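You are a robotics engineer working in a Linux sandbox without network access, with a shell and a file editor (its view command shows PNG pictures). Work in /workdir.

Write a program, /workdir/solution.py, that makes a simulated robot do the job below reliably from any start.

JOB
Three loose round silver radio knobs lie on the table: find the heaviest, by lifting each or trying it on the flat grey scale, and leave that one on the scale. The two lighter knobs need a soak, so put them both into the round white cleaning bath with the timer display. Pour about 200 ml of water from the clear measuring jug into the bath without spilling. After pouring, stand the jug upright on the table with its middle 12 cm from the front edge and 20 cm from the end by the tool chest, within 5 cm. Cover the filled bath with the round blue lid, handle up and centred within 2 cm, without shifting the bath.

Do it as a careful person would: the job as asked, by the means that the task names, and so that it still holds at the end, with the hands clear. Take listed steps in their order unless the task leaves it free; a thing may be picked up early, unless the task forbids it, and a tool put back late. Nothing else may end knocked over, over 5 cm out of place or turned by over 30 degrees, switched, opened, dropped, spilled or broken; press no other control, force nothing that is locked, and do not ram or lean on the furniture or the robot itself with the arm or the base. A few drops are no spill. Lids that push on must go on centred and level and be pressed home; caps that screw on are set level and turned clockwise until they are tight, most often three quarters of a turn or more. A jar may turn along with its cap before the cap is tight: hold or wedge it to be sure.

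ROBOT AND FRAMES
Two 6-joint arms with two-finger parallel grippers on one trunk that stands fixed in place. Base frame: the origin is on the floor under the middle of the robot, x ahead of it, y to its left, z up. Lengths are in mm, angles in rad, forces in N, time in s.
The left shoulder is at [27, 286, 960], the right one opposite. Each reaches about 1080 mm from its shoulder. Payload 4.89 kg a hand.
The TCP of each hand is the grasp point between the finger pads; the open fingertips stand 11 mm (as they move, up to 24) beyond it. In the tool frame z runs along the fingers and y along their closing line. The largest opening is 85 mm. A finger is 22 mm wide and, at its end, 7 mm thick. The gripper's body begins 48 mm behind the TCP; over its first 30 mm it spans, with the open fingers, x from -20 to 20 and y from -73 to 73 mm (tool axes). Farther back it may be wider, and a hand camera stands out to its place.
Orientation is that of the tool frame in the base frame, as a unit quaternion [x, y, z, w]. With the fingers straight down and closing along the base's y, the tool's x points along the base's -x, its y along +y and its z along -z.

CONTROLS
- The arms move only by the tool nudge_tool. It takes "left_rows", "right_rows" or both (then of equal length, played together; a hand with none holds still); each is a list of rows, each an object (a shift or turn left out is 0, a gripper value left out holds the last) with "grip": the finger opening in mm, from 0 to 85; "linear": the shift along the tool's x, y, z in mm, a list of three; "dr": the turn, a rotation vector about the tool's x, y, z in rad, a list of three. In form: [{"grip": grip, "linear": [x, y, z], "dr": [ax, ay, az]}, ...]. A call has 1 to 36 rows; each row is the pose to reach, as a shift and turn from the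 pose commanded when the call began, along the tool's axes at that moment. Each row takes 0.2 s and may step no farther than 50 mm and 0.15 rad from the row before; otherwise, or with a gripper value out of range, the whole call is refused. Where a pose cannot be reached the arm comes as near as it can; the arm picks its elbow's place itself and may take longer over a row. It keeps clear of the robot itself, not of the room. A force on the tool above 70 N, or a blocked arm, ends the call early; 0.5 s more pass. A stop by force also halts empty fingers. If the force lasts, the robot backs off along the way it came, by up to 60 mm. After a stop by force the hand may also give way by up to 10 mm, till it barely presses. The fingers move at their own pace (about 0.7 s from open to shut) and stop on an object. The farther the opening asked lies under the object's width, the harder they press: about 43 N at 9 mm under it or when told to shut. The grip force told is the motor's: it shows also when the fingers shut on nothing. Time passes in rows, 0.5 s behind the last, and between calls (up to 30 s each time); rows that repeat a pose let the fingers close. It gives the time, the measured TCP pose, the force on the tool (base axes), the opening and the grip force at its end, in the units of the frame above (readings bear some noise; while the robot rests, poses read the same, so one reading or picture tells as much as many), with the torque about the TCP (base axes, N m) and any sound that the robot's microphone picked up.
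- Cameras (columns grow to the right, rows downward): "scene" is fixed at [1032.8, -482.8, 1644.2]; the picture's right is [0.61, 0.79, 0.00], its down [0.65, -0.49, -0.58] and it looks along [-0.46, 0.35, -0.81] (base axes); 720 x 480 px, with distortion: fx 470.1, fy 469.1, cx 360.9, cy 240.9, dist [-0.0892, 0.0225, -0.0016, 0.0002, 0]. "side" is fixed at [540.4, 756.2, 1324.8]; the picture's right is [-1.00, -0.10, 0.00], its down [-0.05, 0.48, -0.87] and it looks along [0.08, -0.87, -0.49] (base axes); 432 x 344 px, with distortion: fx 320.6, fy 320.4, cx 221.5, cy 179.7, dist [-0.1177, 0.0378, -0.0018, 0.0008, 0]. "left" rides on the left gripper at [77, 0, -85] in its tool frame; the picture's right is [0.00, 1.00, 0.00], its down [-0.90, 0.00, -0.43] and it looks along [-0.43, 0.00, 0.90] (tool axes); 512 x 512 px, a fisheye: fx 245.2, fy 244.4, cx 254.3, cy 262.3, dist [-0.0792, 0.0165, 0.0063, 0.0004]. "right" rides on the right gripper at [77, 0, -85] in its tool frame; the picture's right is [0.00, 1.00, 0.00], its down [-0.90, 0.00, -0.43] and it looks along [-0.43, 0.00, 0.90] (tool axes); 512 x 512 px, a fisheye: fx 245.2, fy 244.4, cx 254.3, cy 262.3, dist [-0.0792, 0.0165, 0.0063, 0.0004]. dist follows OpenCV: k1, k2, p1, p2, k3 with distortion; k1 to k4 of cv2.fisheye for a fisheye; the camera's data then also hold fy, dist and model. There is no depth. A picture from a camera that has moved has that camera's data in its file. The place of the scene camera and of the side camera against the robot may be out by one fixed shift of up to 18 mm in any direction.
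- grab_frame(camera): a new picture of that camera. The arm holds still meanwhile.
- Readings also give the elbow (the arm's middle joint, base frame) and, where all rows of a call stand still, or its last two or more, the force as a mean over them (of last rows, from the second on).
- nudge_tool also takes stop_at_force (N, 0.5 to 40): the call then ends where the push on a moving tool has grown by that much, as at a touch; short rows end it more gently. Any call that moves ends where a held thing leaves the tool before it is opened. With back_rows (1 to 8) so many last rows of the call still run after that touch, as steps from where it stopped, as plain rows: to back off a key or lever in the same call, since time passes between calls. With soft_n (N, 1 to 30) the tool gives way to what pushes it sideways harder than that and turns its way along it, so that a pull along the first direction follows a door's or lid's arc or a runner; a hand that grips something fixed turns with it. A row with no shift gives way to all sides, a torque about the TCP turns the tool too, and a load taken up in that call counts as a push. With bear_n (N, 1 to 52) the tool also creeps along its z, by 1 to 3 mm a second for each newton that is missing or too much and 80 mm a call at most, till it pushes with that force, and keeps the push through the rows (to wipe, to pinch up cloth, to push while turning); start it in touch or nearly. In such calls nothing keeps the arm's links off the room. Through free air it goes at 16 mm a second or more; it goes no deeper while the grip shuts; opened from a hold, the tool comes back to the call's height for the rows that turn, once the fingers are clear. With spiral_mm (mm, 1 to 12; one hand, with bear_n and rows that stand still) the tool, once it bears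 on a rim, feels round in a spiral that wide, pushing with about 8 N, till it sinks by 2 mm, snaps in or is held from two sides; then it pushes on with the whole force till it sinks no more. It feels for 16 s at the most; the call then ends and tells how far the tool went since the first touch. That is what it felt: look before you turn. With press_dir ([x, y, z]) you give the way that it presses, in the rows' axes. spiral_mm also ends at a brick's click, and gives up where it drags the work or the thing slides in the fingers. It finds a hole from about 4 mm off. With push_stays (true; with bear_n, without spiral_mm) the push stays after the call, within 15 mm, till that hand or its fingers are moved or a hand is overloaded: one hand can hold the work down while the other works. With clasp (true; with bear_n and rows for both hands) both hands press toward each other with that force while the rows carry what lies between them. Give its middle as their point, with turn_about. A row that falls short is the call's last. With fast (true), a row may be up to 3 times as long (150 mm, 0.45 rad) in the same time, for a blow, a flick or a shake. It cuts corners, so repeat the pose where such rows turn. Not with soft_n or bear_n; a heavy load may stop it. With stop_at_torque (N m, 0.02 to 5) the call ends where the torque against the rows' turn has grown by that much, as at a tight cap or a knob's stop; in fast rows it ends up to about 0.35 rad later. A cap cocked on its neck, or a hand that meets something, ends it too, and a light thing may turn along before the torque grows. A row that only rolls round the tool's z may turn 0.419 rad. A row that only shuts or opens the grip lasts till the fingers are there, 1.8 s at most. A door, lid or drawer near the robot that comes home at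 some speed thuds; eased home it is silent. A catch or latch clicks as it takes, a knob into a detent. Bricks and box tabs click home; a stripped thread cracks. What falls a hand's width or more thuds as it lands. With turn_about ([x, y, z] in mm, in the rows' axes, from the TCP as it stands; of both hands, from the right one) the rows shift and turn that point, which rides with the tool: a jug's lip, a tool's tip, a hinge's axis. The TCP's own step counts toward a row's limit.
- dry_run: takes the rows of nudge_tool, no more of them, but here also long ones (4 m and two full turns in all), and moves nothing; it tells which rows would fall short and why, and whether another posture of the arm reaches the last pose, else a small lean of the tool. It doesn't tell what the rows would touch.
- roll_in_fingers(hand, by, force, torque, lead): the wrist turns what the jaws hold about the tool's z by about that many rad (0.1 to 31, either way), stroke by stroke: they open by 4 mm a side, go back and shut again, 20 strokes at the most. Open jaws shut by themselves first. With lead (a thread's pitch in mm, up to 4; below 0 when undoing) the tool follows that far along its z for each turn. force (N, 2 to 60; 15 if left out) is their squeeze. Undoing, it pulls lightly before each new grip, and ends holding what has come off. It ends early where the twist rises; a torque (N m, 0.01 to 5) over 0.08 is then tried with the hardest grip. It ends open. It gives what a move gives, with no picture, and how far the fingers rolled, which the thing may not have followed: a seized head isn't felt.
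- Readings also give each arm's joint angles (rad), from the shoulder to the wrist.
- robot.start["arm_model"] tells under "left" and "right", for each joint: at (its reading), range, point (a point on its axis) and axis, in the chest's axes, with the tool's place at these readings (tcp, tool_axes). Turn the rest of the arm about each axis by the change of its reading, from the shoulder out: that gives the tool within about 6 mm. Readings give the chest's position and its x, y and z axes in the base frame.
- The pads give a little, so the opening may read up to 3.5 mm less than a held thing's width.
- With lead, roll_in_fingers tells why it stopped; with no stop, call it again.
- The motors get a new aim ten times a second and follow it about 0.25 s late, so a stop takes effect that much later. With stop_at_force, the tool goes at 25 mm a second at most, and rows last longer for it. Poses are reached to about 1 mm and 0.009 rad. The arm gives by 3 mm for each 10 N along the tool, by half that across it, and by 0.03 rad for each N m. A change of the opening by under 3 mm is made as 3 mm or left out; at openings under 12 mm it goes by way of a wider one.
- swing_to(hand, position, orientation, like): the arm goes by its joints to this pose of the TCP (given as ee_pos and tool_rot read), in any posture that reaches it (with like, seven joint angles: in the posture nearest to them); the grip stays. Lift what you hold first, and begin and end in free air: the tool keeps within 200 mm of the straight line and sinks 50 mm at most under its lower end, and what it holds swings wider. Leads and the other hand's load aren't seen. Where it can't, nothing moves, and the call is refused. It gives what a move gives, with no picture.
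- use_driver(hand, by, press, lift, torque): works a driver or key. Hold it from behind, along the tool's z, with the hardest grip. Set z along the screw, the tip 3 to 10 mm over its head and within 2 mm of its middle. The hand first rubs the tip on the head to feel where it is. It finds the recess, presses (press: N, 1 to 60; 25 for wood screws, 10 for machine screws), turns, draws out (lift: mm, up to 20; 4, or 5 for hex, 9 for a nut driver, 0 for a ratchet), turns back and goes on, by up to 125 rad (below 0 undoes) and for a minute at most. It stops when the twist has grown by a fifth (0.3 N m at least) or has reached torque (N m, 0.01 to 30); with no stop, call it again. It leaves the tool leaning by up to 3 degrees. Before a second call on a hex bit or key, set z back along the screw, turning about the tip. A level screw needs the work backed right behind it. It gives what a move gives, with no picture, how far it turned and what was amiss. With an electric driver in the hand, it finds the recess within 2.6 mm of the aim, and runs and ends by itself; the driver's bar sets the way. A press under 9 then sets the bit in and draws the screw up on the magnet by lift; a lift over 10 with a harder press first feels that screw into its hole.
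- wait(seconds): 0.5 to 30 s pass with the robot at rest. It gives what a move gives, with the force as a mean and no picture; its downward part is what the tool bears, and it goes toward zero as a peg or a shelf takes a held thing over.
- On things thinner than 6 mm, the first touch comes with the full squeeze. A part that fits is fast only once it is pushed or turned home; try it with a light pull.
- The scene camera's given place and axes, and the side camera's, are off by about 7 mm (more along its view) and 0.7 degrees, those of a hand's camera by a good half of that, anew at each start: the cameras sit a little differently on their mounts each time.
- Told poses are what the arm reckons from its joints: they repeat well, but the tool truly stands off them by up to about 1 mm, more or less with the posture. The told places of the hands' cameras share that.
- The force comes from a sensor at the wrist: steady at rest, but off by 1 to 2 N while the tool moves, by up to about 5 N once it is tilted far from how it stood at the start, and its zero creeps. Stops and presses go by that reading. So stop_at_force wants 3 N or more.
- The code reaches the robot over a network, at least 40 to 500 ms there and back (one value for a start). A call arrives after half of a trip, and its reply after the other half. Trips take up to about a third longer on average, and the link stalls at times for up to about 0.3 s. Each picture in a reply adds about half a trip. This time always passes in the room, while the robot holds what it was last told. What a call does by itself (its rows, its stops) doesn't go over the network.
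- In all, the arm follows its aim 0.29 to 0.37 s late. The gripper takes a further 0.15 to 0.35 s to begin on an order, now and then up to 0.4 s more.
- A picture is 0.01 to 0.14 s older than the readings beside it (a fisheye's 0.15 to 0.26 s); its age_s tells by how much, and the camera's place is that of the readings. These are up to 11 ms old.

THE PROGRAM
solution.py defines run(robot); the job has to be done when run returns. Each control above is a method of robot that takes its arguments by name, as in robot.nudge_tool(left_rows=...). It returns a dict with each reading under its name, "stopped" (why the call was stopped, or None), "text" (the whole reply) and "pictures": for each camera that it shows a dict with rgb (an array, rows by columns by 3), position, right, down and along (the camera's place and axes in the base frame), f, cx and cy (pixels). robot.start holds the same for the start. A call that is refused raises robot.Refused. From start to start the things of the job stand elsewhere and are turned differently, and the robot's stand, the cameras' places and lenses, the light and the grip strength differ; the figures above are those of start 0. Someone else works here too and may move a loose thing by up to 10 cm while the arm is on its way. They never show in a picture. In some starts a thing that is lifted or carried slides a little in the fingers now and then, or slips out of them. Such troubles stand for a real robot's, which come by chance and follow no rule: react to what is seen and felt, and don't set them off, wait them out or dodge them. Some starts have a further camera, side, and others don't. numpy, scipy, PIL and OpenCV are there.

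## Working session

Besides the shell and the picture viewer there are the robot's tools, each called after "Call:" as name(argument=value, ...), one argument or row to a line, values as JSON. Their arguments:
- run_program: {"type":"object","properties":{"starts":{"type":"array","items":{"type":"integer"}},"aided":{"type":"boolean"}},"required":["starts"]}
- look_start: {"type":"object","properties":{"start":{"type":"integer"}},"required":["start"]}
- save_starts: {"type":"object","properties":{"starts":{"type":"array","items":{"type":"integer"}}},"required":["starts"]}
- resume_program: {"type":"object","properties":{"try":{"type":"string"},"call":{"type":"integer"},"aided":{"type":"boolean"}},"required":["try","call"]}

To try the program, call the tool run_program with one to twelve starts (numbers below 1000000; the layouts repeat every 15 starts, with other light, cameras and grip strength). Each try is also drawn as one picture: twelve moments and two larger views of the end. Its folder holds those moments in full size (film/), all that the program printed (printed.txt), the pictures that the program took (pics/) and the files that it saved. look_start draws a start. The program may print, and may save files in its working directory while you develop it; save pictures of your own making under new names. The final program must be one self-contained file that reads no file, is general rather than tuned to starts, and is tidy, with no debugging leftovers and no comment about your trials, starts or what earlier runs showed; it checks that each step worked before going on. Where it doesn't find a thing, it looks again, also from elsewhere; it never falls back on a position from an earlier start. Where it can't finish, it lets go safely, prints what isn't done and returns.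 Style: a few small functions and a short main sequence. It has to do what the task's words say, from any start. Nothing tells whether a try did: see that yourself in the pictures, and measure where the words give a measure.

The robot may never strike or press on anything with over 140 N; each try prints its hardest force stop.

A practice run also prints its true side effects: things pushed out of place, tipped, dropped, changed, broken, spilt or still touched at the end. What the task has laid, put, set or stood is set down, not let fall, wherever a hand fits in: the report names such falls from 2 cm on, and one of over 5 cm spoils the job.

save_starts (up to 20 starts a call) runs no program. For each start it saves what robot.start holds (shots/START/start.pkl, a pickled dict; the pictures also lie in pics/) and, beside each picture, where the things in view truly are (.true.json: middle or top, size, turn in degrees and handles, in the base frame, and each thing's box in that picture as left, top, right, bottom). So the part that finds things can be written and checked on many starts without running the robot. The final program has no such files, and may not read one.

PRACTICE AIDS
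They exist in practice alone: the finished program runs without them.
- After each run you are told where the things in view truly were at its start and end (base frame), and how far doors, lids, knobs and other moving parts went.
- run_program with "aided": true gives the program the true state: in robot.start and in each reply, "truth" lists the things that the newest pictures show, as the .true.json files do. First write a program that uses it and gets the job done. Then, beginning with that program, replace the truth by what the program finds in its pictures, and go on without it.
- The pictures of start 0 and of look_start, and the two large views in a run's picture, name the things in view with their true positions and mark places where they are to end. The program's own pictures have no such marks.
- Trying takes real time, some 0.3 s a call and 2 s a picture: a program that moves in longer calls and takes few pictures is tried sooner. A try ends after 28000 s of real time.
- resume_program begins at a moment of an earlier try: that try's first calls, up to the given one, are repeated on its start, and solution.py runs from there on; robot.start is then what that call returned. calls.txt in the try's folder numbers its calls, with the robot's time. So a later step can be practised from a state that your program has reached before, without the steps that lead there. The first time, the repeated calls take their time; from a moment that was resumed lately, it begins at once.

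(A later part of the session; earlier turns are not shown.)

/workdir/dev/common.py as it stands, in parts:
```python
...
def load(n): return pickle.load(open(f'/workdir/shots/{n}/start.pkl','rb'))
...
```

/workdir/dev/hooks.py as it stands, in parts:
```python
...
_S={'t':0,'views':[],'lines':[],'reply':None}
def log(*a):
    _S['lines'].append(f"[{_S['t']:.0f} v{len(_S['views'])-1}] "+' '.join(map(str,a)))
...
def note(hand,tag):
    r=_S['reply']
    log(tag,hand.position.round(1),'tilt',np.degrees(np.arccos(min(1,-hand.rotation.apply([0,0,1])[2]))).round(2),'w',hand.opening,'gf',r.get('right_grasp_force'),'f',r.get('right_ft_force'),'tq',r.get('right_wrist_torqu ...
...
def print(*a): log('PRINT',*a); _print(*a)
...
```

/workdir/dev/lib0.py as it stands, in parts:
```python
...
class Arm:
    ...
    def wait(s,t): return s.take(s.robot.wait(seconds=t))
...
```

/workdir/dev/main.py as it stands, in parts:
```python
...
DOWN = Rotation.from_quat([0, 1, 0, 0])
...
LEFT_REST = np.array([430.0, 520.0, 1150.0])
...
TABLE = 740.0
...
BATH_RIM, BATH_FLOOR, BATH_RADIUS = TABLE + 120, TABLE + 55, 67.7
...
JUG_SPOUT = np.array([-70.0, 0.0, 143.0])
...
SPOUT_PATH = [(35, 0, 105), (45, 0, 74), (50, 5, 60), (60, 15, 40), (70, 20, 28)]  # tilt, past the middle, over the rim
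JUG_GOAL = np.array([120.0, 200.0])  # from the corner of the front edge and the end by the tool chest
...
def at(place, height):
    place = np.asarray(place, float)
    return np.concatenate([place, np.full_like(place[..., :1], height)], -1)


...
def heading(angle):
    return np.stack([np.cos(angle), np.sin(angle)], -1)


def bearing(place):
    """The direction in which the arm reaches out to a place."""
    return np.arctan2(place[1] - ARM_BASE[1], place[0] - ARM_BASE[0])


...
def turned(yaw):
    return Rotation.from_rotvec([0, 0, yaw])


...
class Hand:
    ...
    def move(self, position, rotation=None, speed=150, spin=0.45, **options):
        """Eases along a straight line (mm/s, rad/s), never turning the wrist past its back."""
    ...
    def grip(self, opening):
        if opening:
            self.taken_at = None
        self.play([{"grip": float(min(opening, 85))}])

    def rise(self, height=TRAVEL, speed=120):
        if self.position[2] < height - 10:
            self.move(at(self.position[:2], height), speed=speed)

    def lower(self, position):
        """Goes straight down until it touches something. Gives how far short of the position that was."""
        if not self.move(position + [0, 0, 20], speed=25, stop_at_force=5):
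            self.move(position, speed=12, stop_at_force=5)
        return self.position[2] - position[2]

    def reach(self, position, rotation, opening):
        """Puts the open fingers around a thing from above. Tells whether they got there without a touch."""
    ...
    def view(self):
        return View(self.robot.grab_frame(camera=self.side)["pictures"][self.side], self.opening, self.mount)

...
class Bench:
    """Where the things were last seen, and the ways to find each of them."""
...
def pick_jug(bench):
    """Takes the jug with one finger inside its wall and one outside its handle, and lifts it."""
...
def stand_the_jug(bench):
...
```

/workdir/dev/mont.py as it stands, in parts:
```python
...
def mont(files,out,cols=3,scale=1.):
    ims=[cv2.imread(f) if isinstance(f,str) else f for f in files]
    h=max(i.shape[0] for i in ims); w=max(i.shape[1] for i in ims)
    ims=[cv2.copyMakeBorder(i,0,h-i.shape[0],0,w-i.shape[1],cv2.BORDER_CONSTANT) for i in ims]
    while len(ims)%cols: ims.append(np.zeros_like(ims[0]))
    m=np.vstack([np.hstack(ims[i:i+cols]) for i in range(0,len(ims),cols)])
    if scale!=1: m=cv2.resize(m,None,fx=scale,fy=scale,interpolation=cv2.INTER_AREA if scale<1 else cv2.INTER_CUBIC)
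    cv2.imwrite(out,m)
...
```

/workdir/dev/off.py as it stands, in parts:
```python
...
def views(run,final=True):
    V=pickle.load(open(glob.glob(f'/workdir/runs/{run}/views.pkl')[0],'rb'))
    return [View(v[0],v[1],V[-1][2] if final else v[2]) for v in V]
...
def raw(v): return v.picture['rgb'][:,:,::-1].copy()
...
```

```bash
cd /workdir; for n in 18 23 26 0; do echo == $n; grep -E "\] (near|ready|final|droop)" runs/009_start$n/log.txt | sed -e "s/ f \[[^]]*\]//" -e "s/'water jug', //" | cut -c1-160; sed -n '/final/,/ml poured/p' runs/009_start$n/log.txt | grep STOP | cut -c100-; done; grep -n "grip\|grab" runs/009_start26/calls.txt | tail -22 | cut -c1-110; cd dev; cat > t2.py <<'E'
from off import *
V=views('009_start22')
mont([raw(V[i])[170:450,120:400] for i in (174,175,177)],'m.png',3,1.8)
E
python3 t2.py
```

```text
== 18
[377 v55] near [ 735.1 -322.4  994.6] tilt 0.47 w 48.8 gf 24.6 tq [-0.06, -0.48, -0.01] [([675.0, -324.0, 941.0], 4)]
[391 v56] droop [12.25 -1.5 ] 0.64
[391 v56] ready 4.0 [ 907.6 -315.9 1014.4] tilt 63.22 w 48.8 gf 24.3 tq [0.03, 0.01, 0.04] [([929.0, -314.0, 937.0], 68)]
[397 v57] droop [12.5 -0.5] 0.64
[397 v57] final 67.3 keep 170 [ 907.  -315.3 1014.5] tilt 63.4 w 48.8 gf 24.2 tq [0.04, -0.01, 0.05] [([929.0, -314.0, 937.0], 68)]
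; the  [520.7, -216.3, 870.0] [-0.8, 0.3, -2.5]
== 23
[491 v55] near [ 796.8 -281.9  996.9] tilt 0.36 w 49.1 gf 37.9 tq [0.08, -0.43, 0.01] [([737.0, -286.0, 956.0], 1)]
[505 v56] droop [1.75 0.  ] 0.68
[505 v56] ready 0.7 [ 974.  -268.6 1013. ] tilt 58.47 w 49.1 gf 37.7 tq [0.16, -0.04, 0.13] [([977.0, -268.0, 939.0], 59)]
[513 v57] droop [2.25 0.25] 0.57
[513 v57] final 62.4 keep 262 [ 971. -269. 1014.] tilt 61.55 w 49.1 gf 37.1 tq [0.17, 0.0, 0.17] [([978.0, -268.0, 941.0], 63)]
== 26
[423 v58] near [ 754.8 -255.1  997.7] tilt 0.41 w 48.8 gf 40.2 tq [0.05, -0.46, 0.0] [([695.0, -263.0, 953.0], 2)]
[436 v59] droop [ 6.25 -3.25] 0.57
[436 v59] ready 1.9 [ 932.5 -233.2 1012.8] tilt 59.39 w 48.8 gf 40.7 tq [-0.11, 0.2, -0.17] [([940.0, -233.0, 937.0], 62)]
[443 v60] droop [ 7.75 -3.25] 0.58
[443 v60] final 63.4 keep 242 [ 929.3 -232.4 1014. ] tilt 61.35 w 48.8 gf 40.3 tq [-0.09, 0.1, -0.21] [([939.0, -232.0, 939.0], 64)]
; the  [520.0, -167.5, 859.8] [0.3, -0.2, -0.2]
== 0
[671 v98] near [ 833.9 -165.5  997. ] tilt 0.16 w 48.9 gf 39.9 tq [0.17, -0.42, 0.0] [([775.0, -179.0, 950.0], 3)]
[687 v99] droop [ 9.5 -3. ] 0.61
[687 v99] ready 3.0 [1001.5 -129.2 1014.3] tilt 63.68 w 48.9 gf 39.6 tq [0.2, 0.57, 0.56] [([1017.0, -127.0, 939.0], 67)]
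[694 v100] droop [ 9.5  -2.75] 0.62
[694 v100] final 67.8 keep 162 [ 999.3 -129.5 1015.5] tilt 64.84 w 48.9 gf 39.3 tq [0.21, 0.5, 0.6] [([1016.0, -127.0, 941.0], 68)]
d; the  [568.4, -166.6, 861.6] [0.5, -0.4, -0.9]
167:167 340.1 s grab_frame
169:169 343.3 s grab_frame
177:177 365.5 s grab_frame
185:185 381.1 s grab_frame
187:187 385.7 s grab_frame
189:189 390.7 s grab_frame
191:191 394.7 s grab_frame
193:193 398.8 s grab_frame
195:195 400.2 s grab_frame
197:197 401.8 s grab_frame
199:199 403.4 s grab_frame
204:204 412.5 s grab_frame
208:208 423.6 s grab_frame
212:212 436.1 s grab_frame
215:215 442.7 s grab_frame
226:226 472.4 s grab_frame
228:228 473.8 s grab_frame
230:230 477.6 s grab_frame
232:232 482.1 s grab_frame
248:248 534.1 s grab_frame
250:250 541.0 s grab_frame
252:252 544.8 s grab_frame
```

View /workdir/dev/m.png

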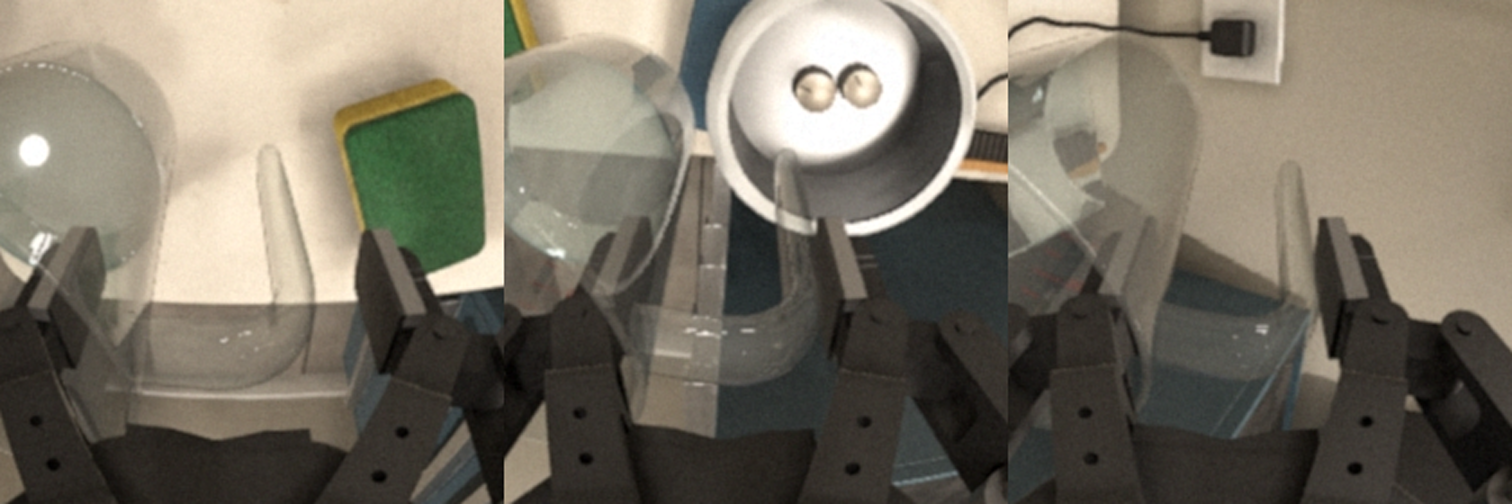

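```bash
cd /workdir; cat > dev/x1.py <<'E'

def run(robot):
    hand=Hand(robot,'right'); p=hand.position.copy()
    hand.lower(p-[0,0,25]); note(hand,'bottom 75')
    hand.move(p); hand.grip(56)
    hand.lower(p-[0,0,25]); note(hand,'bottom 56')
    hand.move(p); hand.grip(75)
    for d in (8,12,15):
        hand.lower(p-[0,0,d]); note(hand,f'at {d}')
        hand.grip(0); note(hand,'shut')
        hand.move(hand.position+[0,0,25],speed=50); note(hand,'lifted'); hand.view()
        hand.lower(p-[0,0,d]); hand.grip(75); hand.move(p)
E
cat dev/main.py dev/x1.py dev/hooks.py > solution.py
```

```text
(no output)
```

Call:
resume_program(
  try="009_start26",
  call=203,
  aided=true,
)

```text
start 26: the program ran to its end; ended at 469 s after 35 calls; force stops 0; side effects: none; picture: runs/010_start26/film.png
truly, at the start (base frame, mm): pulled tuning knob middle [565.0, 42.0, 749.0], turned 127.0 degrees; parts scale pan top [463.0, 220.0, 758.0], turned -90.0 degrees; pulled tone knob middle [703.0, -117.0, 749.0], turned -152.0 degrees; ultrasonic bath middle [803.0, -246.0, 800.0], turned -91.0 degrees; pulled tone knob middle [563.0, -169.0, 749.0], turned 102.0 degrees; water jug middle [410.0, -255.0, 812.0], turned -90.0 degrees; table end top [430.0, -180.0, 740.0], turned -90.0 degrees; bath lid middle [430.0, 20.0, 756.0], turned -90.0 degrees; sponge middle [570.0, -270.0, 756.0]; parts scale middle [445.0, 220.0, 749.0], turned -90.0 degrees; sorting tray middle [628.0, 215.0, 750.0], turned -90.0 degrees; parts scale tare button middle [359.0, 165.0, 759.0], slid to -0.0 (shut 0.0, open 2.0)
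truly, at the end (base frame, mm): pulled tuning knob middle [462.0, 219.0, 767.0], turned 128.0 degrees; parts scale pan top [463.0, 220.0, 758.0], turned -90.0 degrees; pulled tone knob middle [833.0, -243.0, 804.0], turned -122.0 degrees; ultrasonic bath middle [803.0, -246.0, 800.0], turned -91.0 degrees; pulled tone knob middle [796.0, -252.0, 804.0], turned 159.0 degrees; water jug middle [410.0, -257.0, 812.0], turned -91.0 degrees; table end top [430.0, -180.0, 740.0], turned -90.0 degrees; bath lid middle [430.0, 20.0, 756.0], turned -90.0 degrees; sponge middle [570.0, -270.0, 756.0]; dial cord pulley middle [597.0, 465.0, 756.0], turned to 0.0 degrees (shut 0.0, open 360.0); three pulley bracket middle [605.0, 462.0, 753.0], turned -90.0 degrees
truly, parts that move: parts scale tare button slides from 0 (shut) to 2 (open) mm: -0 at the start, -0 to -0 on the way, -0 at the end; dial cord pulley turns from 0 (shut) to 360 (open) degrees: 0 at the start, 0 to 0 on the way, 0 at the end; soldering station heat knob turns from 0 (shut) to 270 (open) degrees: 0 at the start, 0 to 0 on the way, 0 at the end
```

```bash
cd /workdir; cat runs/010*/log.txt | sed -e "s/'water jug', //" | grep -v STOP | cut -c1-170
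```

```text
[416 v-1] bottom 75 [ 412.1 -318.5  834.8] tilt 0.26 w 75.6 gf 0.0 f [-0.5, 1.2, 0.5] tq [-0.03, -0.07, 0.05] [([410.0, -255.0, 812.0], 0)]
[422 v-1] bottom 56 [ 412.  -319.1  836.8] tilt 0.11 w 56.4 gf 0.5 f [0.4, 1.2, 0.7] tq [0.01, 0.03, 0.02] [([411.0, -259.0, 813.0], 1)]
[429 v-1] at 8 [ 412.2 -319.2  845. ] tilt 0.26 w 75.1 gf 0.0 f [-0.3, 0.0, 0.4] tq [0.01, -0.05, 0.01] [([411.0, -261.0, 812.0], 0)]
[431 v-1] shut [ 412.5 -319.   845.4] tilt 0.11 w 51.1 gf 42.4 f [0.0, 0.1, 2.7] tq [-0.08, -0.01, 0.06] [([411.0, -258.0, 812.0], 0)]
[433 v-1] lifted [ 412.8 -319.4  869.2] tilt 0.11 w 51.1 gf 42.7 f [0.0, -0.5, -5.7] tq [-0.33, 0.0, -0.02] [([412.0, -259.0, 836.0], 0)]
[444 v0] at 12 [ 412.1 -318.9  839.7] tilt 0.11 w 74.8 gf 0.0 f [0.1, -0.4, 0.1] tq [0.08, 0.04, 0.01] [([411.0, -259.0, 812.0], 0)]
[446 v0] shut [ 412.3 -319.2  839.8] tilt 0.36 w 54.0 gf 42.2 f [0.9, -0.3, 0.1] tq [-0.26, -0.04, -0.01] [([411.0, -259.0, 813.0], 0)]
[448 v0] lifted [ 411.4 -319.4  865.4] tilt 0.34 w 54.0 gf 41.8 f [0.0, -0.1, -6.2] tq [-0.37, -0.02, -0.03] [([411.0, -259.0, 838.0], 0)]
[458 v1] at 15 [ 412.  -319.5  837.6] tilt 0.46 w 75.1 gf 0.2 f [-0.2, 0.0, 0.7] tq [0.0, -0.02, 0.0] [([410.0, -258.0, 812.0], 0)]
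[460 v1] shut [ 412.  -319.5  838.1] tilt 0.34 w 54.8 gf 42.0 f [-0.1, 0.9, 0.5] tq [-0.13, -0.02, 0.0] [([410.0, -260.0, 813.0], 1)]
[462 v1] lifted [ 411.9 -320.   862.4] tilt 0.23 w 54.8 gf 41.6 f [0.3, 0.0, -6.5] tq [-0.39, 0.03, 0.0] [([410.0, -260.0, 837.0], 1)]
[469 v2] end
```

```bash
cd /workdir; awk '$2>738 && $2<755' runs/009_start22/calls.txt | cut -c1-100; grep -E "mount|\] bath|\] scale" runs/009_start22/log.txt | head -3; cat > dev/x1.py <<'E'

def run(robot):
    hand=Hand(robot,'right'); bench=Bench(hand); bench.corner=np.array([320.,-370.])
    hand.mount=np.array(MOUNT)
    hand.taken_at=(hand.position,hand.rotation)
    try:
        for i in range(12):
            hand.move(hand.position-[0,0,9],speed=50); note(hand,'down')
    except Trouble as t: note(hand,str(t))
    bench.jug=bench.corner+JUG_GOAL
    if not hand.taken_at: pick_jug(bench)
    else: bench.handle=-0.01 if hand.rotation.apply([0,1,0])[0]<0 else .01
    stand_the_jug(bench)
E
python3 -c "
import pickle; print('MOUNT=',pickle.load(open('runs/009_start22/views.pkl','rb'))[-1][2].tolist())" >> dev/x1.py
cat dev/main.py dev/x1.py dev/hooks.py > solution.py
```

```text
452 740.0 s nudge_tool
453 744.0 s nudge_tool
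454 746.6 s nudge_tool
455 751.2 s nudge_tool
456 753.0 s nudge_tool
457 753.0 s grab_frame
[28 v6] mount [ 5.6  1.8 -0.9] [0.16 0.31 0.38] 0.57
[35 v8] scale (array([358.5554805 , 222.00593321]), 0)
[65 v15] bath [ 841.3 -274.6] 68.0 1.0
```

Call:
resume_program(
  try="009_start22",
  call=453,
  aided=true,
)

```text
start 22: the program ran to its end; ended at 797 s after 29 calls; force stops 0; side effects: water jug was dropped, not set down; picture: runs/011_start22/film.png
truly, at the start (base frame, mm): pulled tuning knob middle [634.0, -11.0, 749.0], turned -112.0 degrees; parts scale pan top [463.0, 220.0, 758.0], turned -90.0 degrees; pulled tone knob middle [657.0, -92.0, 749.0], turned 122.0 degrees; ultrasonic bath middle [829.0, -275.0, 800.0], turned -98.0 degrees; pulled tone knob middle [472.0, -115.0, 749.0], turned 56.0 degrees; water jug middle [415.0, -250.0, 812.0], turned 0.0 degrees; table end top [430.0, -180.0, 740.0], turned -90.0 degrees; bath lid middle [430.0, 20.0, 756.0], turned -90.0 degrees; sponge middle [570.0, -270.0, 756.0]; parts scale tare button middle [359.0, 165.0, 759.0], slid to -0.0 (shut 0.0, open 2.0); parts scale middle [445.0, 220.0, 749.0], turned -90.0 degrees
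truly, at the end (base frame, mm): pulled tuning knob middle [460.0, 222.0, 767.0], turned -113.0 degrees; parts scale pan top [463.0, 220.0, 758.0], turned -90.0 degrees; pulled tone knob middle [858.0, -272.0, 804.0], turned 129.0 degrees; ultrasonic bath middle [829.0, -275.0, 800.0], turned -98.0 degrees; pulled tone knob middle [827.0, -278.0, 804.0], turned 162.0 degrees; water jug middle [458.0, -171.0, 812.0], turned -1.0 degrees; table end top [430.0, -180.0, 740.0], turned -90.0 degrees; bath lid middle [430.0, 20.0, 756.0], turned -90.0 degrees; sponge middle [572.0, -274.0, 756.0]; bath start button middle [732.0, -297.0, 774.0], slid to -0.0 (shut 0.0, open 2.0); tuner circuit board middle [730.0, 25.0, 749.0], turned -82.0 degrees; parts scale tare button middle [359.0, 165.0, 759.0], slid to -0.0 (shut 0.0, open 2.0); dial cord pulley middle [597.0, 465.0, 756.0], turned to 0.0 degrees (shut 0.0, open 360.0); parts scale middle [445.0, 220.0, 749.0], turned -90.0 degrees; three pulley bracket middle [605.0, 462.0, 753.0], turned -90.0 degrees; dial cord pulley middle [606.0, 467.0, 747.0], turned to -0.0 degrees (shut 0.0, open 360.0)
truly, parts that move: parts scale tare button slides from 0 (shut) to 2 (open) mm: -0 at the start, -0 to -0 on the way, -0 at the end; dial cord pulley turns from 0 (shut) to 360 (open) degrees: 0 at the start, 0 to 0 on the way, 0 at the end; dial cord pulley turns from 0 (shut) to 360 (open) degrees: -0 at the start, -0 to -0 on the way, -0 at the end; dial cord pulley turns from 0 (shut) to 360 (open) degrees: 0 at the start, 0 to 0 on the way, 0 at the end; soldering station heat knob turns from 0 (shut) to 270 (open) degrees: 0 at the start, 0 to 0 on the way, 0 at the end; bath start button slides from 0 (shut) to 2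 (open) mm: -0 at the start, -0 to -0 on the way, -0 at the end
```

```bash
cd /workdir; cat runs/011*/log.txt | sed -e "s/'water jug', //" | cut -c1-170
```

```text
[745 v-1] down [ 517.3 -164.8  988.6] tilt 0.0 w 46.7 gf 25.3 f [0.3, 0.1, -1.7] tq [0.0, -0.19, 0.01] [([457.0, -168.0, 932.0], 3)]
[746 v-1] down [ 516.9 -165.7  979.9] tilt 0.0 w 46.7 gf 25.1 f [0.3, 0.4, -2.3] tq [-0.05, -0.18, 0.01] [([457.0, -169.0, 923.0], 3)]
[748 v-1] STOP stopped in row 2 (right hand): the held thing left the tool; the commanded pose is now the [517.2, -165.4, 971.4] [0.4, 0.1, 0.9]
[748 v-1] SOUND heard: thud
[748 v-1] the held thing slipped out [ 517.2 -165.4  971.4] tilt 0.11 w 34.7 gf 1.5 f [0.4, 0.1, 0.9] tq [-0.01, 0.07, 0.01] [([511.0, -207.0, 820.0], 30)]
[754 v0] jug [ 454.5 -179.5] 24.5 0.97 163
[755 v1] jug [ 455.9 -180.5] 24.5 0.97 163
[760 v4] handle -4 6.4 4.0
[772 v5] jug at grip [-1.4  0.7] 0.66 True
[787 v5] STOP stopped in row 10 (right hand): the force on the tool changed by as much as was asked; the [517.9, -170.8, 854.8] [-0.2, 0.3, -1.2]
[796 v6] jug [ 443.1 -168.7] 25.0 0.97 166
[796 v6] end
```

```bash
cd /workdir; cat > dev/x1.py <<'E'

def run(robot):
    hand=Hand(robot,'right'); left=Hand(robot,'left')
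    def tr(tag):
        t=_S['reply']['truth']; t=t['things'] if isinstance(t,dict) else t
        log(tag,_S['reply']['right_ee_pos'],_S['reply']['right_gripper_width'],[{k:v for k,v in u.items() if k not in('name','box','size')} for u in t if 'jug' in u['name']])
    hand.view()
    for i in range(4):
        robot.wait(seconds=.5); tr('w'); hand.view()
E
cat dev/main.py dev/x1.py dev/hooks.py > solution.py
```

```text
(no output)
```

Call:
resume_program(
  try="009_start22",
  call=453,
  aided=true,
)

```text
start 22: the program ran to its end; ended at 749 s after 9 calls; force stops 0; side effects: water jug is still touched; picture: runs/012_start22/film.png
truly, at the start (base frame, mm): pulled tuning knob middle [634.0, -11.0, 749.0], turned -112.0 degrees; parts scale pan top [463.0, 220.0, 758.0], turned -90.0 degrees; pulled tone knob middle [657.0, -92.0, 749.0], turned 122.0 degrees; ultrasonic bath middle [829.0, -275.0, 800.0], turned -98.0 degrees; pulled tone knob middle [472.0, -115.0, 749.0], turned 56.0 degrees; water jug middle [415.0, -250.0, 812.0], turned 0.0 degrees; table end top [430.0, -180.0, 740.0], turned -90.0 degrees; bath lid middle [430.0, 20.0, 756.0], turned -90.0 degrees; sponge middle [570.0, -270.0, 756.0]; parts scale tare button middle [359.0, 165.0, 759.0], slid to -0.0 (shut 0.0, open 2.0); parts scale middle [445.0, 220.0, 749.0], turned -90.0 degrees
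truly, at the end (base frame, mm): pulled tuning knob middle [460.0, 222.0, 767.0], turned -113.0 degrees; parts scale pan top [463.0, 220.0, 758.0], turned -90.0 degrees; ultrasonic bath middle [829.0, -275.0, 800.0], turned -98.0 degrees; water jug middle [457.0, -168.0, 941.0], turned -10.0 degrees; table end top [430.0, -180.0, 740.0], turned -90.0 degrees; bath lid middle [430.0, 20.0, 756.0], turned -90.0 degrees; sponge middle [570.0, -270.0, 756.0]; bath start button middle [732.0, -297.0, 774.0], slid to -0.0 (shut 0.0, open 2.0); tuner circuit board middle [730.0, 25.0, 749.0], turned -82.0 degrees; dial cord pulley middle [597.0, 465.0, 756.0], turned to 0.0 degrees (shut 0.0, open 360.0); parts scale tare button middle [359.0, 165.0, 759.0], slid to -0.0 (shut 0.0, open 2.0); three pulley bracket middle [605.0, 462.0, 753.0], turned -90.0 degrees; dial cord pulley middle [606.0, 467.0, 747.0], turned to -0.0 degrees (shut 0.0, open 360.0)
truly, parts that move: parts scale tare button slides from 0 (shut) to 2 (open) mm: -0 at the start, -0 to -0 on the way, -0 at the end; dial cord pulley turns from 0 (shut) to 360 (open) degrees: 0 at the start, 0 to 0 on the way, 0 at the end; dial cord pulley turns from 0 (shut) to 360 (open) degrees: -0 at the start, -0 to -0 on the way, -0 at the end; bath start button slides from 0 (shut) to 2 (open) mm: -0 at the start, -0 to -0 on the way, -0 at the end
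```

```bash
cd /workdir; cat runs/012*/log.txt | cut -c1-330; cd dev; cat > t2.py <<'E'
from off import *
V=views('009_start22'); W=views('012_start22'); U=views('009_start18')
mont([raw(v)[200:450,130:380] for v in (V[175],V[176],W[0],W[2],W[4],U[57])],'m.png',3,2)
E
python3 t2.py
```

```text
[745 v0] w [517.3, -164.6, 997.9] 46.7 [{'centre': [457.0, -168.0, 941.0], 'yaw': -10.0, 'tilt': 3, 'foot_top_z': [863.0, 1019.0], 'handles': [[536.0, -182.0, 953.0]]}]
[746 v1] w [517.3, -164.6, 997.9] 46.7 [{'centre': [457.0, -168.0, 941.0], 'yaw': -10.0, 'tilt': 3, 'foot_top_z': [863.0, 1019.0], 'handles': [[536.0, -182.0, 953.0]]}]
[748 v2] w [517.3, -164.6, 997.9] 46.7 [{'centre': [457.0, -168.0, 941.0], 'yaw': -10.0, 'tilt': 3, 'foot_top_z': [863.0, 1019.0], 'handles': [[536.0, -182.0, 953.0]]}]
[749 v3] w [517.3, -164.6, 997.8] 46.7 [{'centre': [457.0, -168.0, 941.0], 'yaw': -10.0, 'tilt': 3, 'foot_top_z': [863.0, 1019.0], 'handles': [[536.0, -182.0, 953.0]]}]
[749 v4] end
```

View /workdir/dev/m.png

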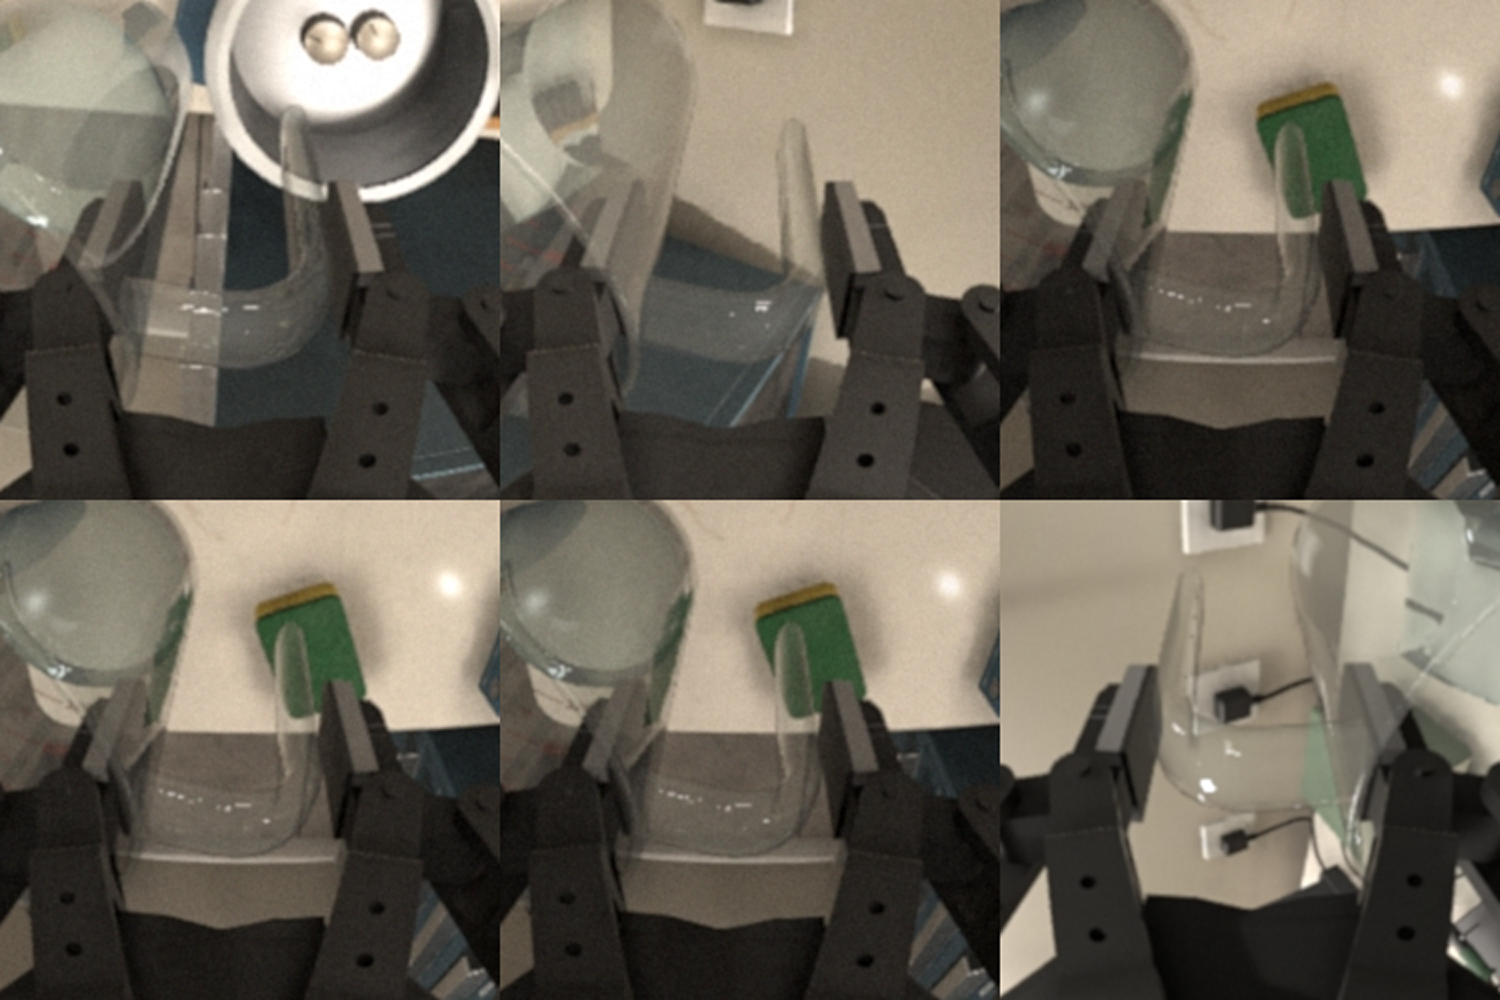

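```bash
cd /workdir; grep -n "def jug_of" -A5 dev/lib0.py; grep -n "def bath_of" -A4 dev/lib0.py; cat > dev/x2.py <<'E'

def things(r):
    t=r['truth']; return t['things'] if isinstance(t,dict) else t
def get(r,name): return next((u for u in things(r) if name in u['name']),None)
def run(robot):
    hand=Hand(robot,'right'); Hand(robot,'left').move(LEFT_REST)
    b=get(robot.start,'ultra'); bath=np.array(b['centre'][:2])+12*heading(np.radians(b['yaw']+90))
    goal=np.array(get(robot.start,'table end')['top'][:2])+10
    for cycle,(phi,zg) in enumerate(((0.62,112),(0.52,120),(0.62,112))):
        j=get(_S['reply'],'jug'); handle=np.radians(j['yaw']); axis=np.array(j['centre'][:2])-15*heading(handle)
        side=np.copysign(1,-handle)
        grip=at(55.3*heading(-side*phi),zg)
        hold=turned(-side*phi)*Rotation.from_rotvec([0,0.057,0])*turned(side*np.pi/2)*DOWN
        def tr(tag):
            j=get(_S['reply'],'jug'); R=(hand.rotation*hold.inv())
            if j: log(cycle,tag,'w',hand.opening,'gf',_S['reply']['right_grasp_force'],'c',(R.inv().apply(j['centre']-hand.position)+grip).round().astype(int),'h',(R.inv().apply(j['handles'][0]-hand.position)+grip).round().astype(int),'tilt',j['tilt'],round(np.degrees(np.arccos(min(1,R.as_matrix()[2,2]))),1))
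        ok=hand.reach(at(axis,TABLE)+turned(handle).apply(grip),turned(handle)*hold,26); tr(f'at {ok}')
        hand.grip(0); tr('shut')
        hand.rise(BATH_RIM+25+zg,speed=70); tr('up')
        def tip(tilt, beyond, above, **pace):
            facing = turned(bearing(bath) - 0.1)
            jug = facing * Rotation.from_rotvec([0, -tilt, 0])
            spout = at(bath, BATH_RIM) + facing.apply([beyond, 0, above])
            hand.move(spout + jug.apply(grip - JUG_SPOUT), jug * hold, **pace)
        def over_bath(tilt, **pace):
            degrees, beyond, above = np.transpose(SPOUT_PATH)
            tip(tilt, np.interp(np.degrees(tilt), degrees, beyond), np.interp(np.degrees(tilt), degrees, above), **pace)
        ready=.74
        tip(0, -210, 168, speed=90, spin=0.4); tr('near')
        tip(ready - 0.05, -35, 130, speed=70, spin=0.25)
        over_bath(ready, speed=45); tr('ready')
        over_bath(np.radians(60+cycle), spin=0.06); tr('final'); hand.view()
        robot.wait(seconds=4); tr('waited')
        over_bath(ready, spin=0.25)
        tip(ready - 0.05, -35, 130, speed=70)
        tip(0, -210, 168, speed=80, spin=0.3); tr('back')
        end=turned(.15*(-1)**cycle); position=at(goal,TABLE)+end.apply(grip)
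        hand.move(at(position[:2], hand.position[2]), end*hold, speed=100, spin=0.4)
        hand.lower(position); tr('down'); hand.grip(26); hand.rise()
E
cat dev/main.py dev/x2.py dev/hooks.py > solution.py
```

```text
39:def jug_of(t):
40-    a=np.radians(t['yaw']); h=np.array([np.cos(a),np.sin(a)])
41-    return np.array(t['centre'][:2])-15*h,a
42-def bath_of(t):
43-    a=np.radians(t['yaw']+90); return np.array(t['centre'][:2])+12*np.array([np.cos(a),np.sin(a)])
44-def look_pose(cam,target,flip=False):
42:def bath_of(t):
43-    a=np.radians(t['yaw']+90); return np.array(t['centre'][:2])+12*np.array([np.cos(a),np.sin(a)])
44-def look_pose(cam,target,flip=False):
45-    """tool pose putting the camera at cam, looking at target; camera on top of the hand"""
46-    cam=np.array(cam,float); a=np.array(target,float)-cam; a/=np.linalg.norm(a)
```

Call:
run_program(
  starts=[22,18,15,4],
  aided=true,
)

```text
start 22: the program ran to its end; ended at 174 s after 61 calls; force stops 0; side effects: none; picture: runs/013_start22/film.png
truly, at the start (base frame, mm): pulled tuning knob middle [634.0, -11.0, 749.0], turned -112.0 degrees; parts scale pan top [463.0, 220.0, 758.0], turned -90.0 degrees; pulled tone knob middle [657.0, -92.0, 749.0], turned 122.0 degrees; ultrasonic bath middle [829.0, -275.0, 800.0], turned -98.0 degrees; pulled tone knob middle [472.0, -115.0, 749.0], turned 56.0 degrees; water jug middle [415.0, -250.0, 812.0], turned 0.0 degrees; table end top [430.0, -180.0, 740.0], turned -90.0 degrees; bath lid middle [430.0, 20.0, 756.0], turned -90.0 degrees; sponge middle [570.0, -270.0, 756.0]; parts scale tare button middle [359.0, 165.0, 759.0], slid to -0.0 (shut 0.0, open 2.0); parts scale middle [445.0, 220.0, 749.0], turned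 -90.0 degrees
truly, at the end (base frame, mm): pulled tuning knob middle [634.0, -11.0, 749.0], turned -112.0 degrees; parts scale pan top [463.0, 220.0, 758.0], turned -90.0 degrees; pulled tone knob middle [657.0, -92.0, 749.0], turned 122.0 degrees; ultrasonic bath middle [829.0, -275.0, 800.0], turned -98.0 degrees; pulled tone knob middle [480.0, -93.0, 749.0], turned 63.0 degrees; water jug middle [479.0, -153.0, 812.0], turned 12.0 degrees; table end top [430.0, -180.0, 740.0], turned -90.0 degrees; bath lid middle [430.0, 20.0, 756.0], turned -90.0 degrees; sponge middle [570.0, -270.0, 756.0]; tuner circuit board middle [730.0, 25.0, 749.0], turned -82.0 degrees; parts scale tare button middle [359.0, 165.0, 759.0], slid to -0.0 (shut 0.0, open 2.0); parts scale middle [445.0, 220.0, 749.0], turned -90.0 degrees; sorting tray middle [628.0, 215.0, 750.0], turned -90.0 degrees; dial cord pulley middle [597.0, 465.0, 756.0], turned to 0.0 degrees (shut 0.0, open 360.0); three pulley bracket middle [605.0, 462.0, 753.0], turned -90.0 degrees; dial cord pulley middle [606.0, 467.0, 747.0], turned to -0.0 degrees (shut 0.0, open 360.0)
truly, parts that move: parts scale tare button slides from 0 (shut) to 2 (open) mm: -0 at the start, -0 to -0 on the way, -0 at the end; dial cord pulley turns from 0 (shut) to 360 (open) degrees: 0 at the start, 0 to 0 on the way, 0 at the end; dial cord pulley turns from 0 (shut) to 360 (open) degrees: -0 at the start, -0 to -0 on the way, -0 at the end; soldering station heat knob turns from 0 (shut) to 270 (open) degrees: 0 at the start, 0 to 0 on the way, 0 at the end; dial cord pulley turns from 0 (shut) to 360 (open) degrees: 0 at the start, 0 to 0 on the way, 0 at the end; soldering station power button slides from 0 (shut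) to 2 (open) mm: -0 at the start, -0 to -0 on the way, -0 at the end

start 18: the program ran to its end; ended at 190 s after 61 calls; force stops 0; side effects: none; picture: runs/013_start18/film.png
truly, at the start (base frame, mm): pulled tuning knob middle [648.0, -7.0, 749.0], turned 59.0 degrees; parts scale pan top [463.0, 170.0, 758.0], turned -90.0 degrees; pulled tone knob middle [612.0, -84.0, 749.0], turned -65.0 degrees; ultrasonic bath middle [791.0, -331.0, 800.0], turned -20.0 degrees; pulled tone knob middle [579.0, -224.0, 749.0], turned 38.0 degrees; water jug middle [364.0, -272.0, 812.0], turned -88.0 degrees; table end top [430.0, -230.0, 740.0], turned -90.0 degrees; bath lid middle [447.0, -18.0, 756.0], turned -82.0 degrees; sorting tray middle [628.0, 165.0, 750.0], turned -90.0 degrees; parts scale middle [445.0, 170.0, 749.0], turned -90.0 degrees; parts scale tare button middle [359.0, 115.0, 759.0], slid to -0.0 (shut 0.0, open 2.0); tuner circuit board middle [730.0, -25.0, 749.0], turned -82.0 degrees; sponge middle [570.0, -320.0, 756.0]
truly, at the end (base frame, mm): pulled tuning knob middle [648.0, -7.0, 749.0], turned 59.0 degrees; parts scale pan top [463.0, 170.0, 758.0], turned -90.0 degrees; pulled tone knob middle [612.0, -84.0, 749.0], turned -65.0 degrees; ultrasonic bath middle [791.0, -331.0, 800.0], turned -20.0 degrees; pulled tone knob middle [579.0, -224.0, 749.0], turned 38.0 degrees; water jug middle [454.0, -217.0, 812.0], turned 7.0 degrees; table end top [430.0, -230.0, 740.0], turned -90.0 degrees; bath lid middle [447.0, -18.0, 756.0], turned -82.0 degrees; sponge middle [570.0, -320.0, 756.0]; tuner circuit board middle [730.0, -25.0, 749.0], turned -82.0 degrees; bath start button middle [792.0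, -430.0, 774.0], slid to -0.0 (shut 0.0, open 2.0); parts scale tare button middle [359.0, 115.0, 759.0], slid to -0.0 (shut 0.0, open 2.0); dial cord pulley middle [597.0, 415.0, 756.0], turned to 0.0 degrees (shut 0.0, open 360.0)
truly, parts that move: parts scale tare button slides from 0 (shut) to 2 (open) mm: -0 at the start, -0 to -0 on the way, -0 at the end; dial cord pulley turns from 0 (shut) to 360 (open) degrees: 0 at the start, 0 to 0 on the way, 0 at the end; bath start button slides from 0 (shut) to 2 (open) mm: -0 at the start, -0 to -0 on the way, -0 at the end; soldering station heat knob turns from 0 (shut) to 270 (open) degrees: 0 at the start, 0 to 0 on the way, 0 at the end; soldering station power button slides from 0 (shut) to 2 (open) mm: -0 at the start, -0 to -0 on the way, -0 at the end

start 15: the program ran to its end; ended at 195 s after 60 calls; force stops 0; side effects: none; picture: runs/013_start15/film.png
truly, at the start (base frame, mm): pulled tuning knob middle [671.0, 38.0, 749.0], turned -180.0 degrees; parts scale pan top [513.0, 220.0, 758.0], turned -90.0 degrees; pulled tone knob middle [620.0, -46.0, 749.0], turned 174.0 degrees; ultrasonic bath middle [892.0, -140.0, 800.0], turned -180.0 degrees; pulled tone knob middle [603.0, -150.0, 749.0], turned 22.0 degrees; water jug middle [469.0, -279.0, 812.0], turned -87.0 degrees; table end top [480.0, -180.0, 740.0], turned -90.0 degrees; bath lid middle [478.0, 31.0, 756.0], turned -94.0 degrees; sponge middle [620.0, -270.0, 756.0]; parts scale middle [495.0, 220.0, 749.0], turned -90.0 degrees; parts scale tare button middle [409.0, 165.0, 759.0], slid to -0.0 (shut 0.0, open 2.0); sorting tray middle [678.0, 215.0, 750.0], turned -90.0 degrees
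truly, at the end (base frame, mm): pulled tuning knob middle [671.0, 38.0, 749.0], turned -180.0 degrees; parts scale pan top [513.0, 220.0, 758.0], turned -90.0 degrees; pulled tone knob middle [620.0, -46.0, 749.0], turned 174.0 degrees; ultrasonic bath middle [892.0, -140.0, 800.0], turned -180.0 degrees; pulled tone knob middle [603.0, -150.0, 749.0], turned 22.0 degrees; water jug middle [504.0, -168.0, 812.0], turned 7.0 degrees; table end top [480.0, -180.0, 740.0], turned -90.0 degrees; bath lid middle [478.0, 31.0, 756.0], turned -94.0 degrees; sponge middle [620.0, -270.0, 756.0]; tuner circuit board middle [780.0, 25.0, 749.0], turned -82.0 degrees; bath start button middle [857.0, -48.0, 774.0], slid to -0.0 (shut 0.0, open 2.0); parts scale tare button middle [409.0, 165.0, 759.0], slid to -0.0 (shut 0.0, open 2.0)
truly, parts that move: parts scale tare button slides from 0 (shut) to 2 (open) mm: -0 at the start, -0 to -0 on the way, -0 at the end; bath start button slides from 0 (shut) to 2 (open) mm: -0 at the start, -0 to -0 on the way, -0 at the end; soldering station heat knob turns from 0 (shut) to 270 (open) degrees: 0 at the start, 0 to 0 on the way, 0 at the end; soldering station power button slides from 0 (shut) to 2 (open) mm: -0 at the start, -0 to -0 on the way, -0 at the end

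start 4: the program ran to its end; ended at 185 s after 61 calls; force stops 0; side effects: none; picture: runs/013_start4/film.png
truly, at the start (base frame, mm): pulled tuning knob middle [688.0, 53.0, 749.0], turned 173.0 degrees; parts scale pan top [513.0, 220.0, 758.0], turned -90.0 degrees; pulled tone knob middle [691.0, -34.0, 749.0], turned 31.0 degrees; ultrasonic bath middle [872.0, -196.0, 800.0], turned -7.0 degrees; pulled tone knob middle [655.0, -105.0, 749.0], turned -14.0 degrees; water jug middle [444.0, -270.0, 812.0], turned 86.0 degrees; table end top [480.0, -180.0, 740.0], turned -90.0 degrees; bath lid middle [523.0, 22.0, 756.0], turned -94.0 degrees; parts scale middle [495.0, 220.0, 749.0], turned -90.0 degrees; parts scale tare button middle [409.0, 165.0, 759.0], slid to -0.0 (shut 0.0, open 2.0); sponge middle [620.0, -270.0, 756.0]
truly, at the end (base frame, mm): pulled tuning knob middle [688.0, 53.0, 749.0], turned 173.0 degrees; parts scale pan top [513.0, 220.0, 758.0], turned -90.0 degrees; pulled tone knob middle [691.0, -34.0, 749.0], turned 31.0 degrees; ultrasonic bath middle [872.0, -196.0, 800.0], turned -7.0 degrees; pulled tone knob middle [655.0, -105.0, 749.0], turned -14.0 degrees; water jug middle [505.0, -168.0, 812.0], turned 7.0 degrees; table end top [480.0, -180.0, 740.0], turned -90.0 degrees; bath lid middle [523.0, 22.0, 756.0], turned -94.0 degrees; sponge middle [620.0, -270.0, 756.0]; tuner circuit board middle [780.0, 25.0, 749.0], turned -82.0 degrees; bath start button middle [895.0, -292.0, 774.0], slid to -0.0 (shut 0.0, open 2.0); parts scale tare button middle [409.0, 165.0, 759.0], slid to -0.0 (shut 0.0, open 2.0)
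truly, parts that move: parts scale tare button slides from 0 (shut) to 2 (open) mm: -0 at the start, -0 to -0 on the way, -0 at the end; bath start button slides from 0 (shut) to 2 (open) mm: -0 at the start, -0 to -0 on the way, -0 at the end; soldering station heat knob turns from 0 (shut) to 270 (open) degrees: 0 at the start, 0 to 0 on the way, 0 at the end; soldering station power button slides from 0 (shut) to 2 (open) mm: -0 at the start, -0 to -0 on the way, -0 at the end
```

```bash
cd /workdir; for n in 22 18 ; do echo == $n; cat runs/013_start$n/log.txt | grep -v -E "as much as was|near|waited" | cut -d' ' -f3- | tr -s ' ' | cut -c1-130; done
```

```text
== 22
0 at True w 25.6 gf 0.0 c [14 0 72] h [94 0 80] tilt 0 0.2
0 shut w 3.5 gf 22.1 c [15 1 72] h [96 1 80] tilt 0 0.3
0 up w 3.2 gf 22.1 c [15 1 67] h [95 3 76] tilt 2 0.2
0 ready w 3.2 gf 22.0 c [16 0 67] h [96 2 77] tilt 44 42.7
0 final w 3.2 gf 22.0 c [16 1 67] h [96 2 76] tilt 61 59.7
0 back w 3.2 gf 22.1 c [16 1 67] h [95 2 76] tilt 1 0.1
0 down w 3.2 gf 22.0 c [15 1 64] h [95 3 72] tilt 0 0.6
1 at True w 25.9 gf 0.1 c [15 0 72] h [95 0 80] tilt 0 0.2
1 shut w 4.5 gf 23.3 c [15 0 72] h [95 0 80] tilt 0 0.1
1 up w 4.5 gf 23.0 c [15 0 71] h [95 0 81] tilt 2 0.3
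1 ready w 3.5 gf 22.0 c [15 0 71] h [95 -5 79] tilt 44 42.8
1 final w 3.5 gf 22.9 c [14 1 70] h [95 -5 76] tilt 59 60.8
1 back w 3.5 gf 22.5 c [13 2 71] h [93 -4 76] tilt 5 0.3
1 down w 3.5 gf 22.5 c [13 2 70] h [94 -4 76] tilt 4 0.5
2 at False w 25.9 gf 0.1 c [20 9 11] h [100 8 19] tilt 0 0.1
2 shut w 0.0 gf 20.9 c [20 9 11] h [100 8 19] tilt 0 0.1
2 up w 0.0 gf 21.4 c [ 20 9 -73] h [100 8 -65] tilt 0 0.1
2 ready w 0.0 gf 20.5 c [-418 140 286] h [-355 163 240] tilt 0 42.4
2 final w 0.0 gf 20.7 c [-321 139 426] h [-277 162 362] tilt 0 61.5
2 back w 0.0 gf 21.1 c [-214 142 -70] h [-136 164 -63] tilt 0 0.4
2 down w 0.0 gf 21.2 c [40 -1 54] h [118 18 62] tilt 0 0.1
end
== 18
0 at True w 25.6 gf 0.1 c [15 0 72] h [95 0 80] tilt 0 0.1
0 shut w 4.0 gf 24.0 c [15 0 72] h [95 1 80] tilt 0 0.2
0 up w 3.2 gf 22.4 c [13 -1 57] h [93 -4 65] tilt 2 0.1
0 ready w 3.2 gf 23.2 c [14 1 57] h [95 -1 66] tilt 42 42.2
0 final w 3.2 gf 23.3 c [14 1 58] h [94 -2 65] tilt 60 60.0
0 back w 3.2 gf 22.4 c [14 0 58] h [95 -2 65] tilt 2 0.4
0 down w 3.2 gf 23.0 c [15 1 58] h [95 -3 66] tilt 1 0.2
1 at True w 26.0 gf 0.1 c [15 0 72] h [95 0 79] tilt 0 0.2
1 shut w 3.6 gf 23.4 c [15 0 72] h [94 -2 80] tilt 0 0.1
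1 up w 3.6 gf 23.5 c [15 1 71] h [95 -2 80] tilt 1 0.2
1 ready w 3.6 gf 23.7 c [15 2 72] h [95 -1 80] tilt 43 42.4
1 final w 3.6 gf 23.3 c [14 1 72] h [94 -2 78] tilt 60 60.9
1 back w 3.6 gf 24.1 c [14 3 71] h [95 -2 79] tilt 3 0.2
1 down w 3.6 gf 23.7 c [14 1 72] h [95 -3 79] tilt 1 0.7
2 at True w 26.0 gf 0.0 c [15 0 72] h [95 0 80] tilt 0 0.3
2 shut w 3.6 gf 22.8 c [15 0 72] h [94 -1 80] tilt 0 0.3
2 up w 3.6 gf 24.1 c [15 0 72] h [95 -1 79] tilt 1 0.2
2 ready w 3.2 gf 22.8 c [15 1 67] h [95 -1 74] tilt 43 42.4
2 final w 3.2 gf 22.8 c [15 0 66] h [95 -2 74] tilt 63 62.1
2 back w 3.2 gf 23.2 c [15 1 66] h [95 -1 75] tilt 1 0.1
2 down w 3.2 gf 22.6 c [15 1 67] h [95 -2 75] tilt 0 0.6
end
```

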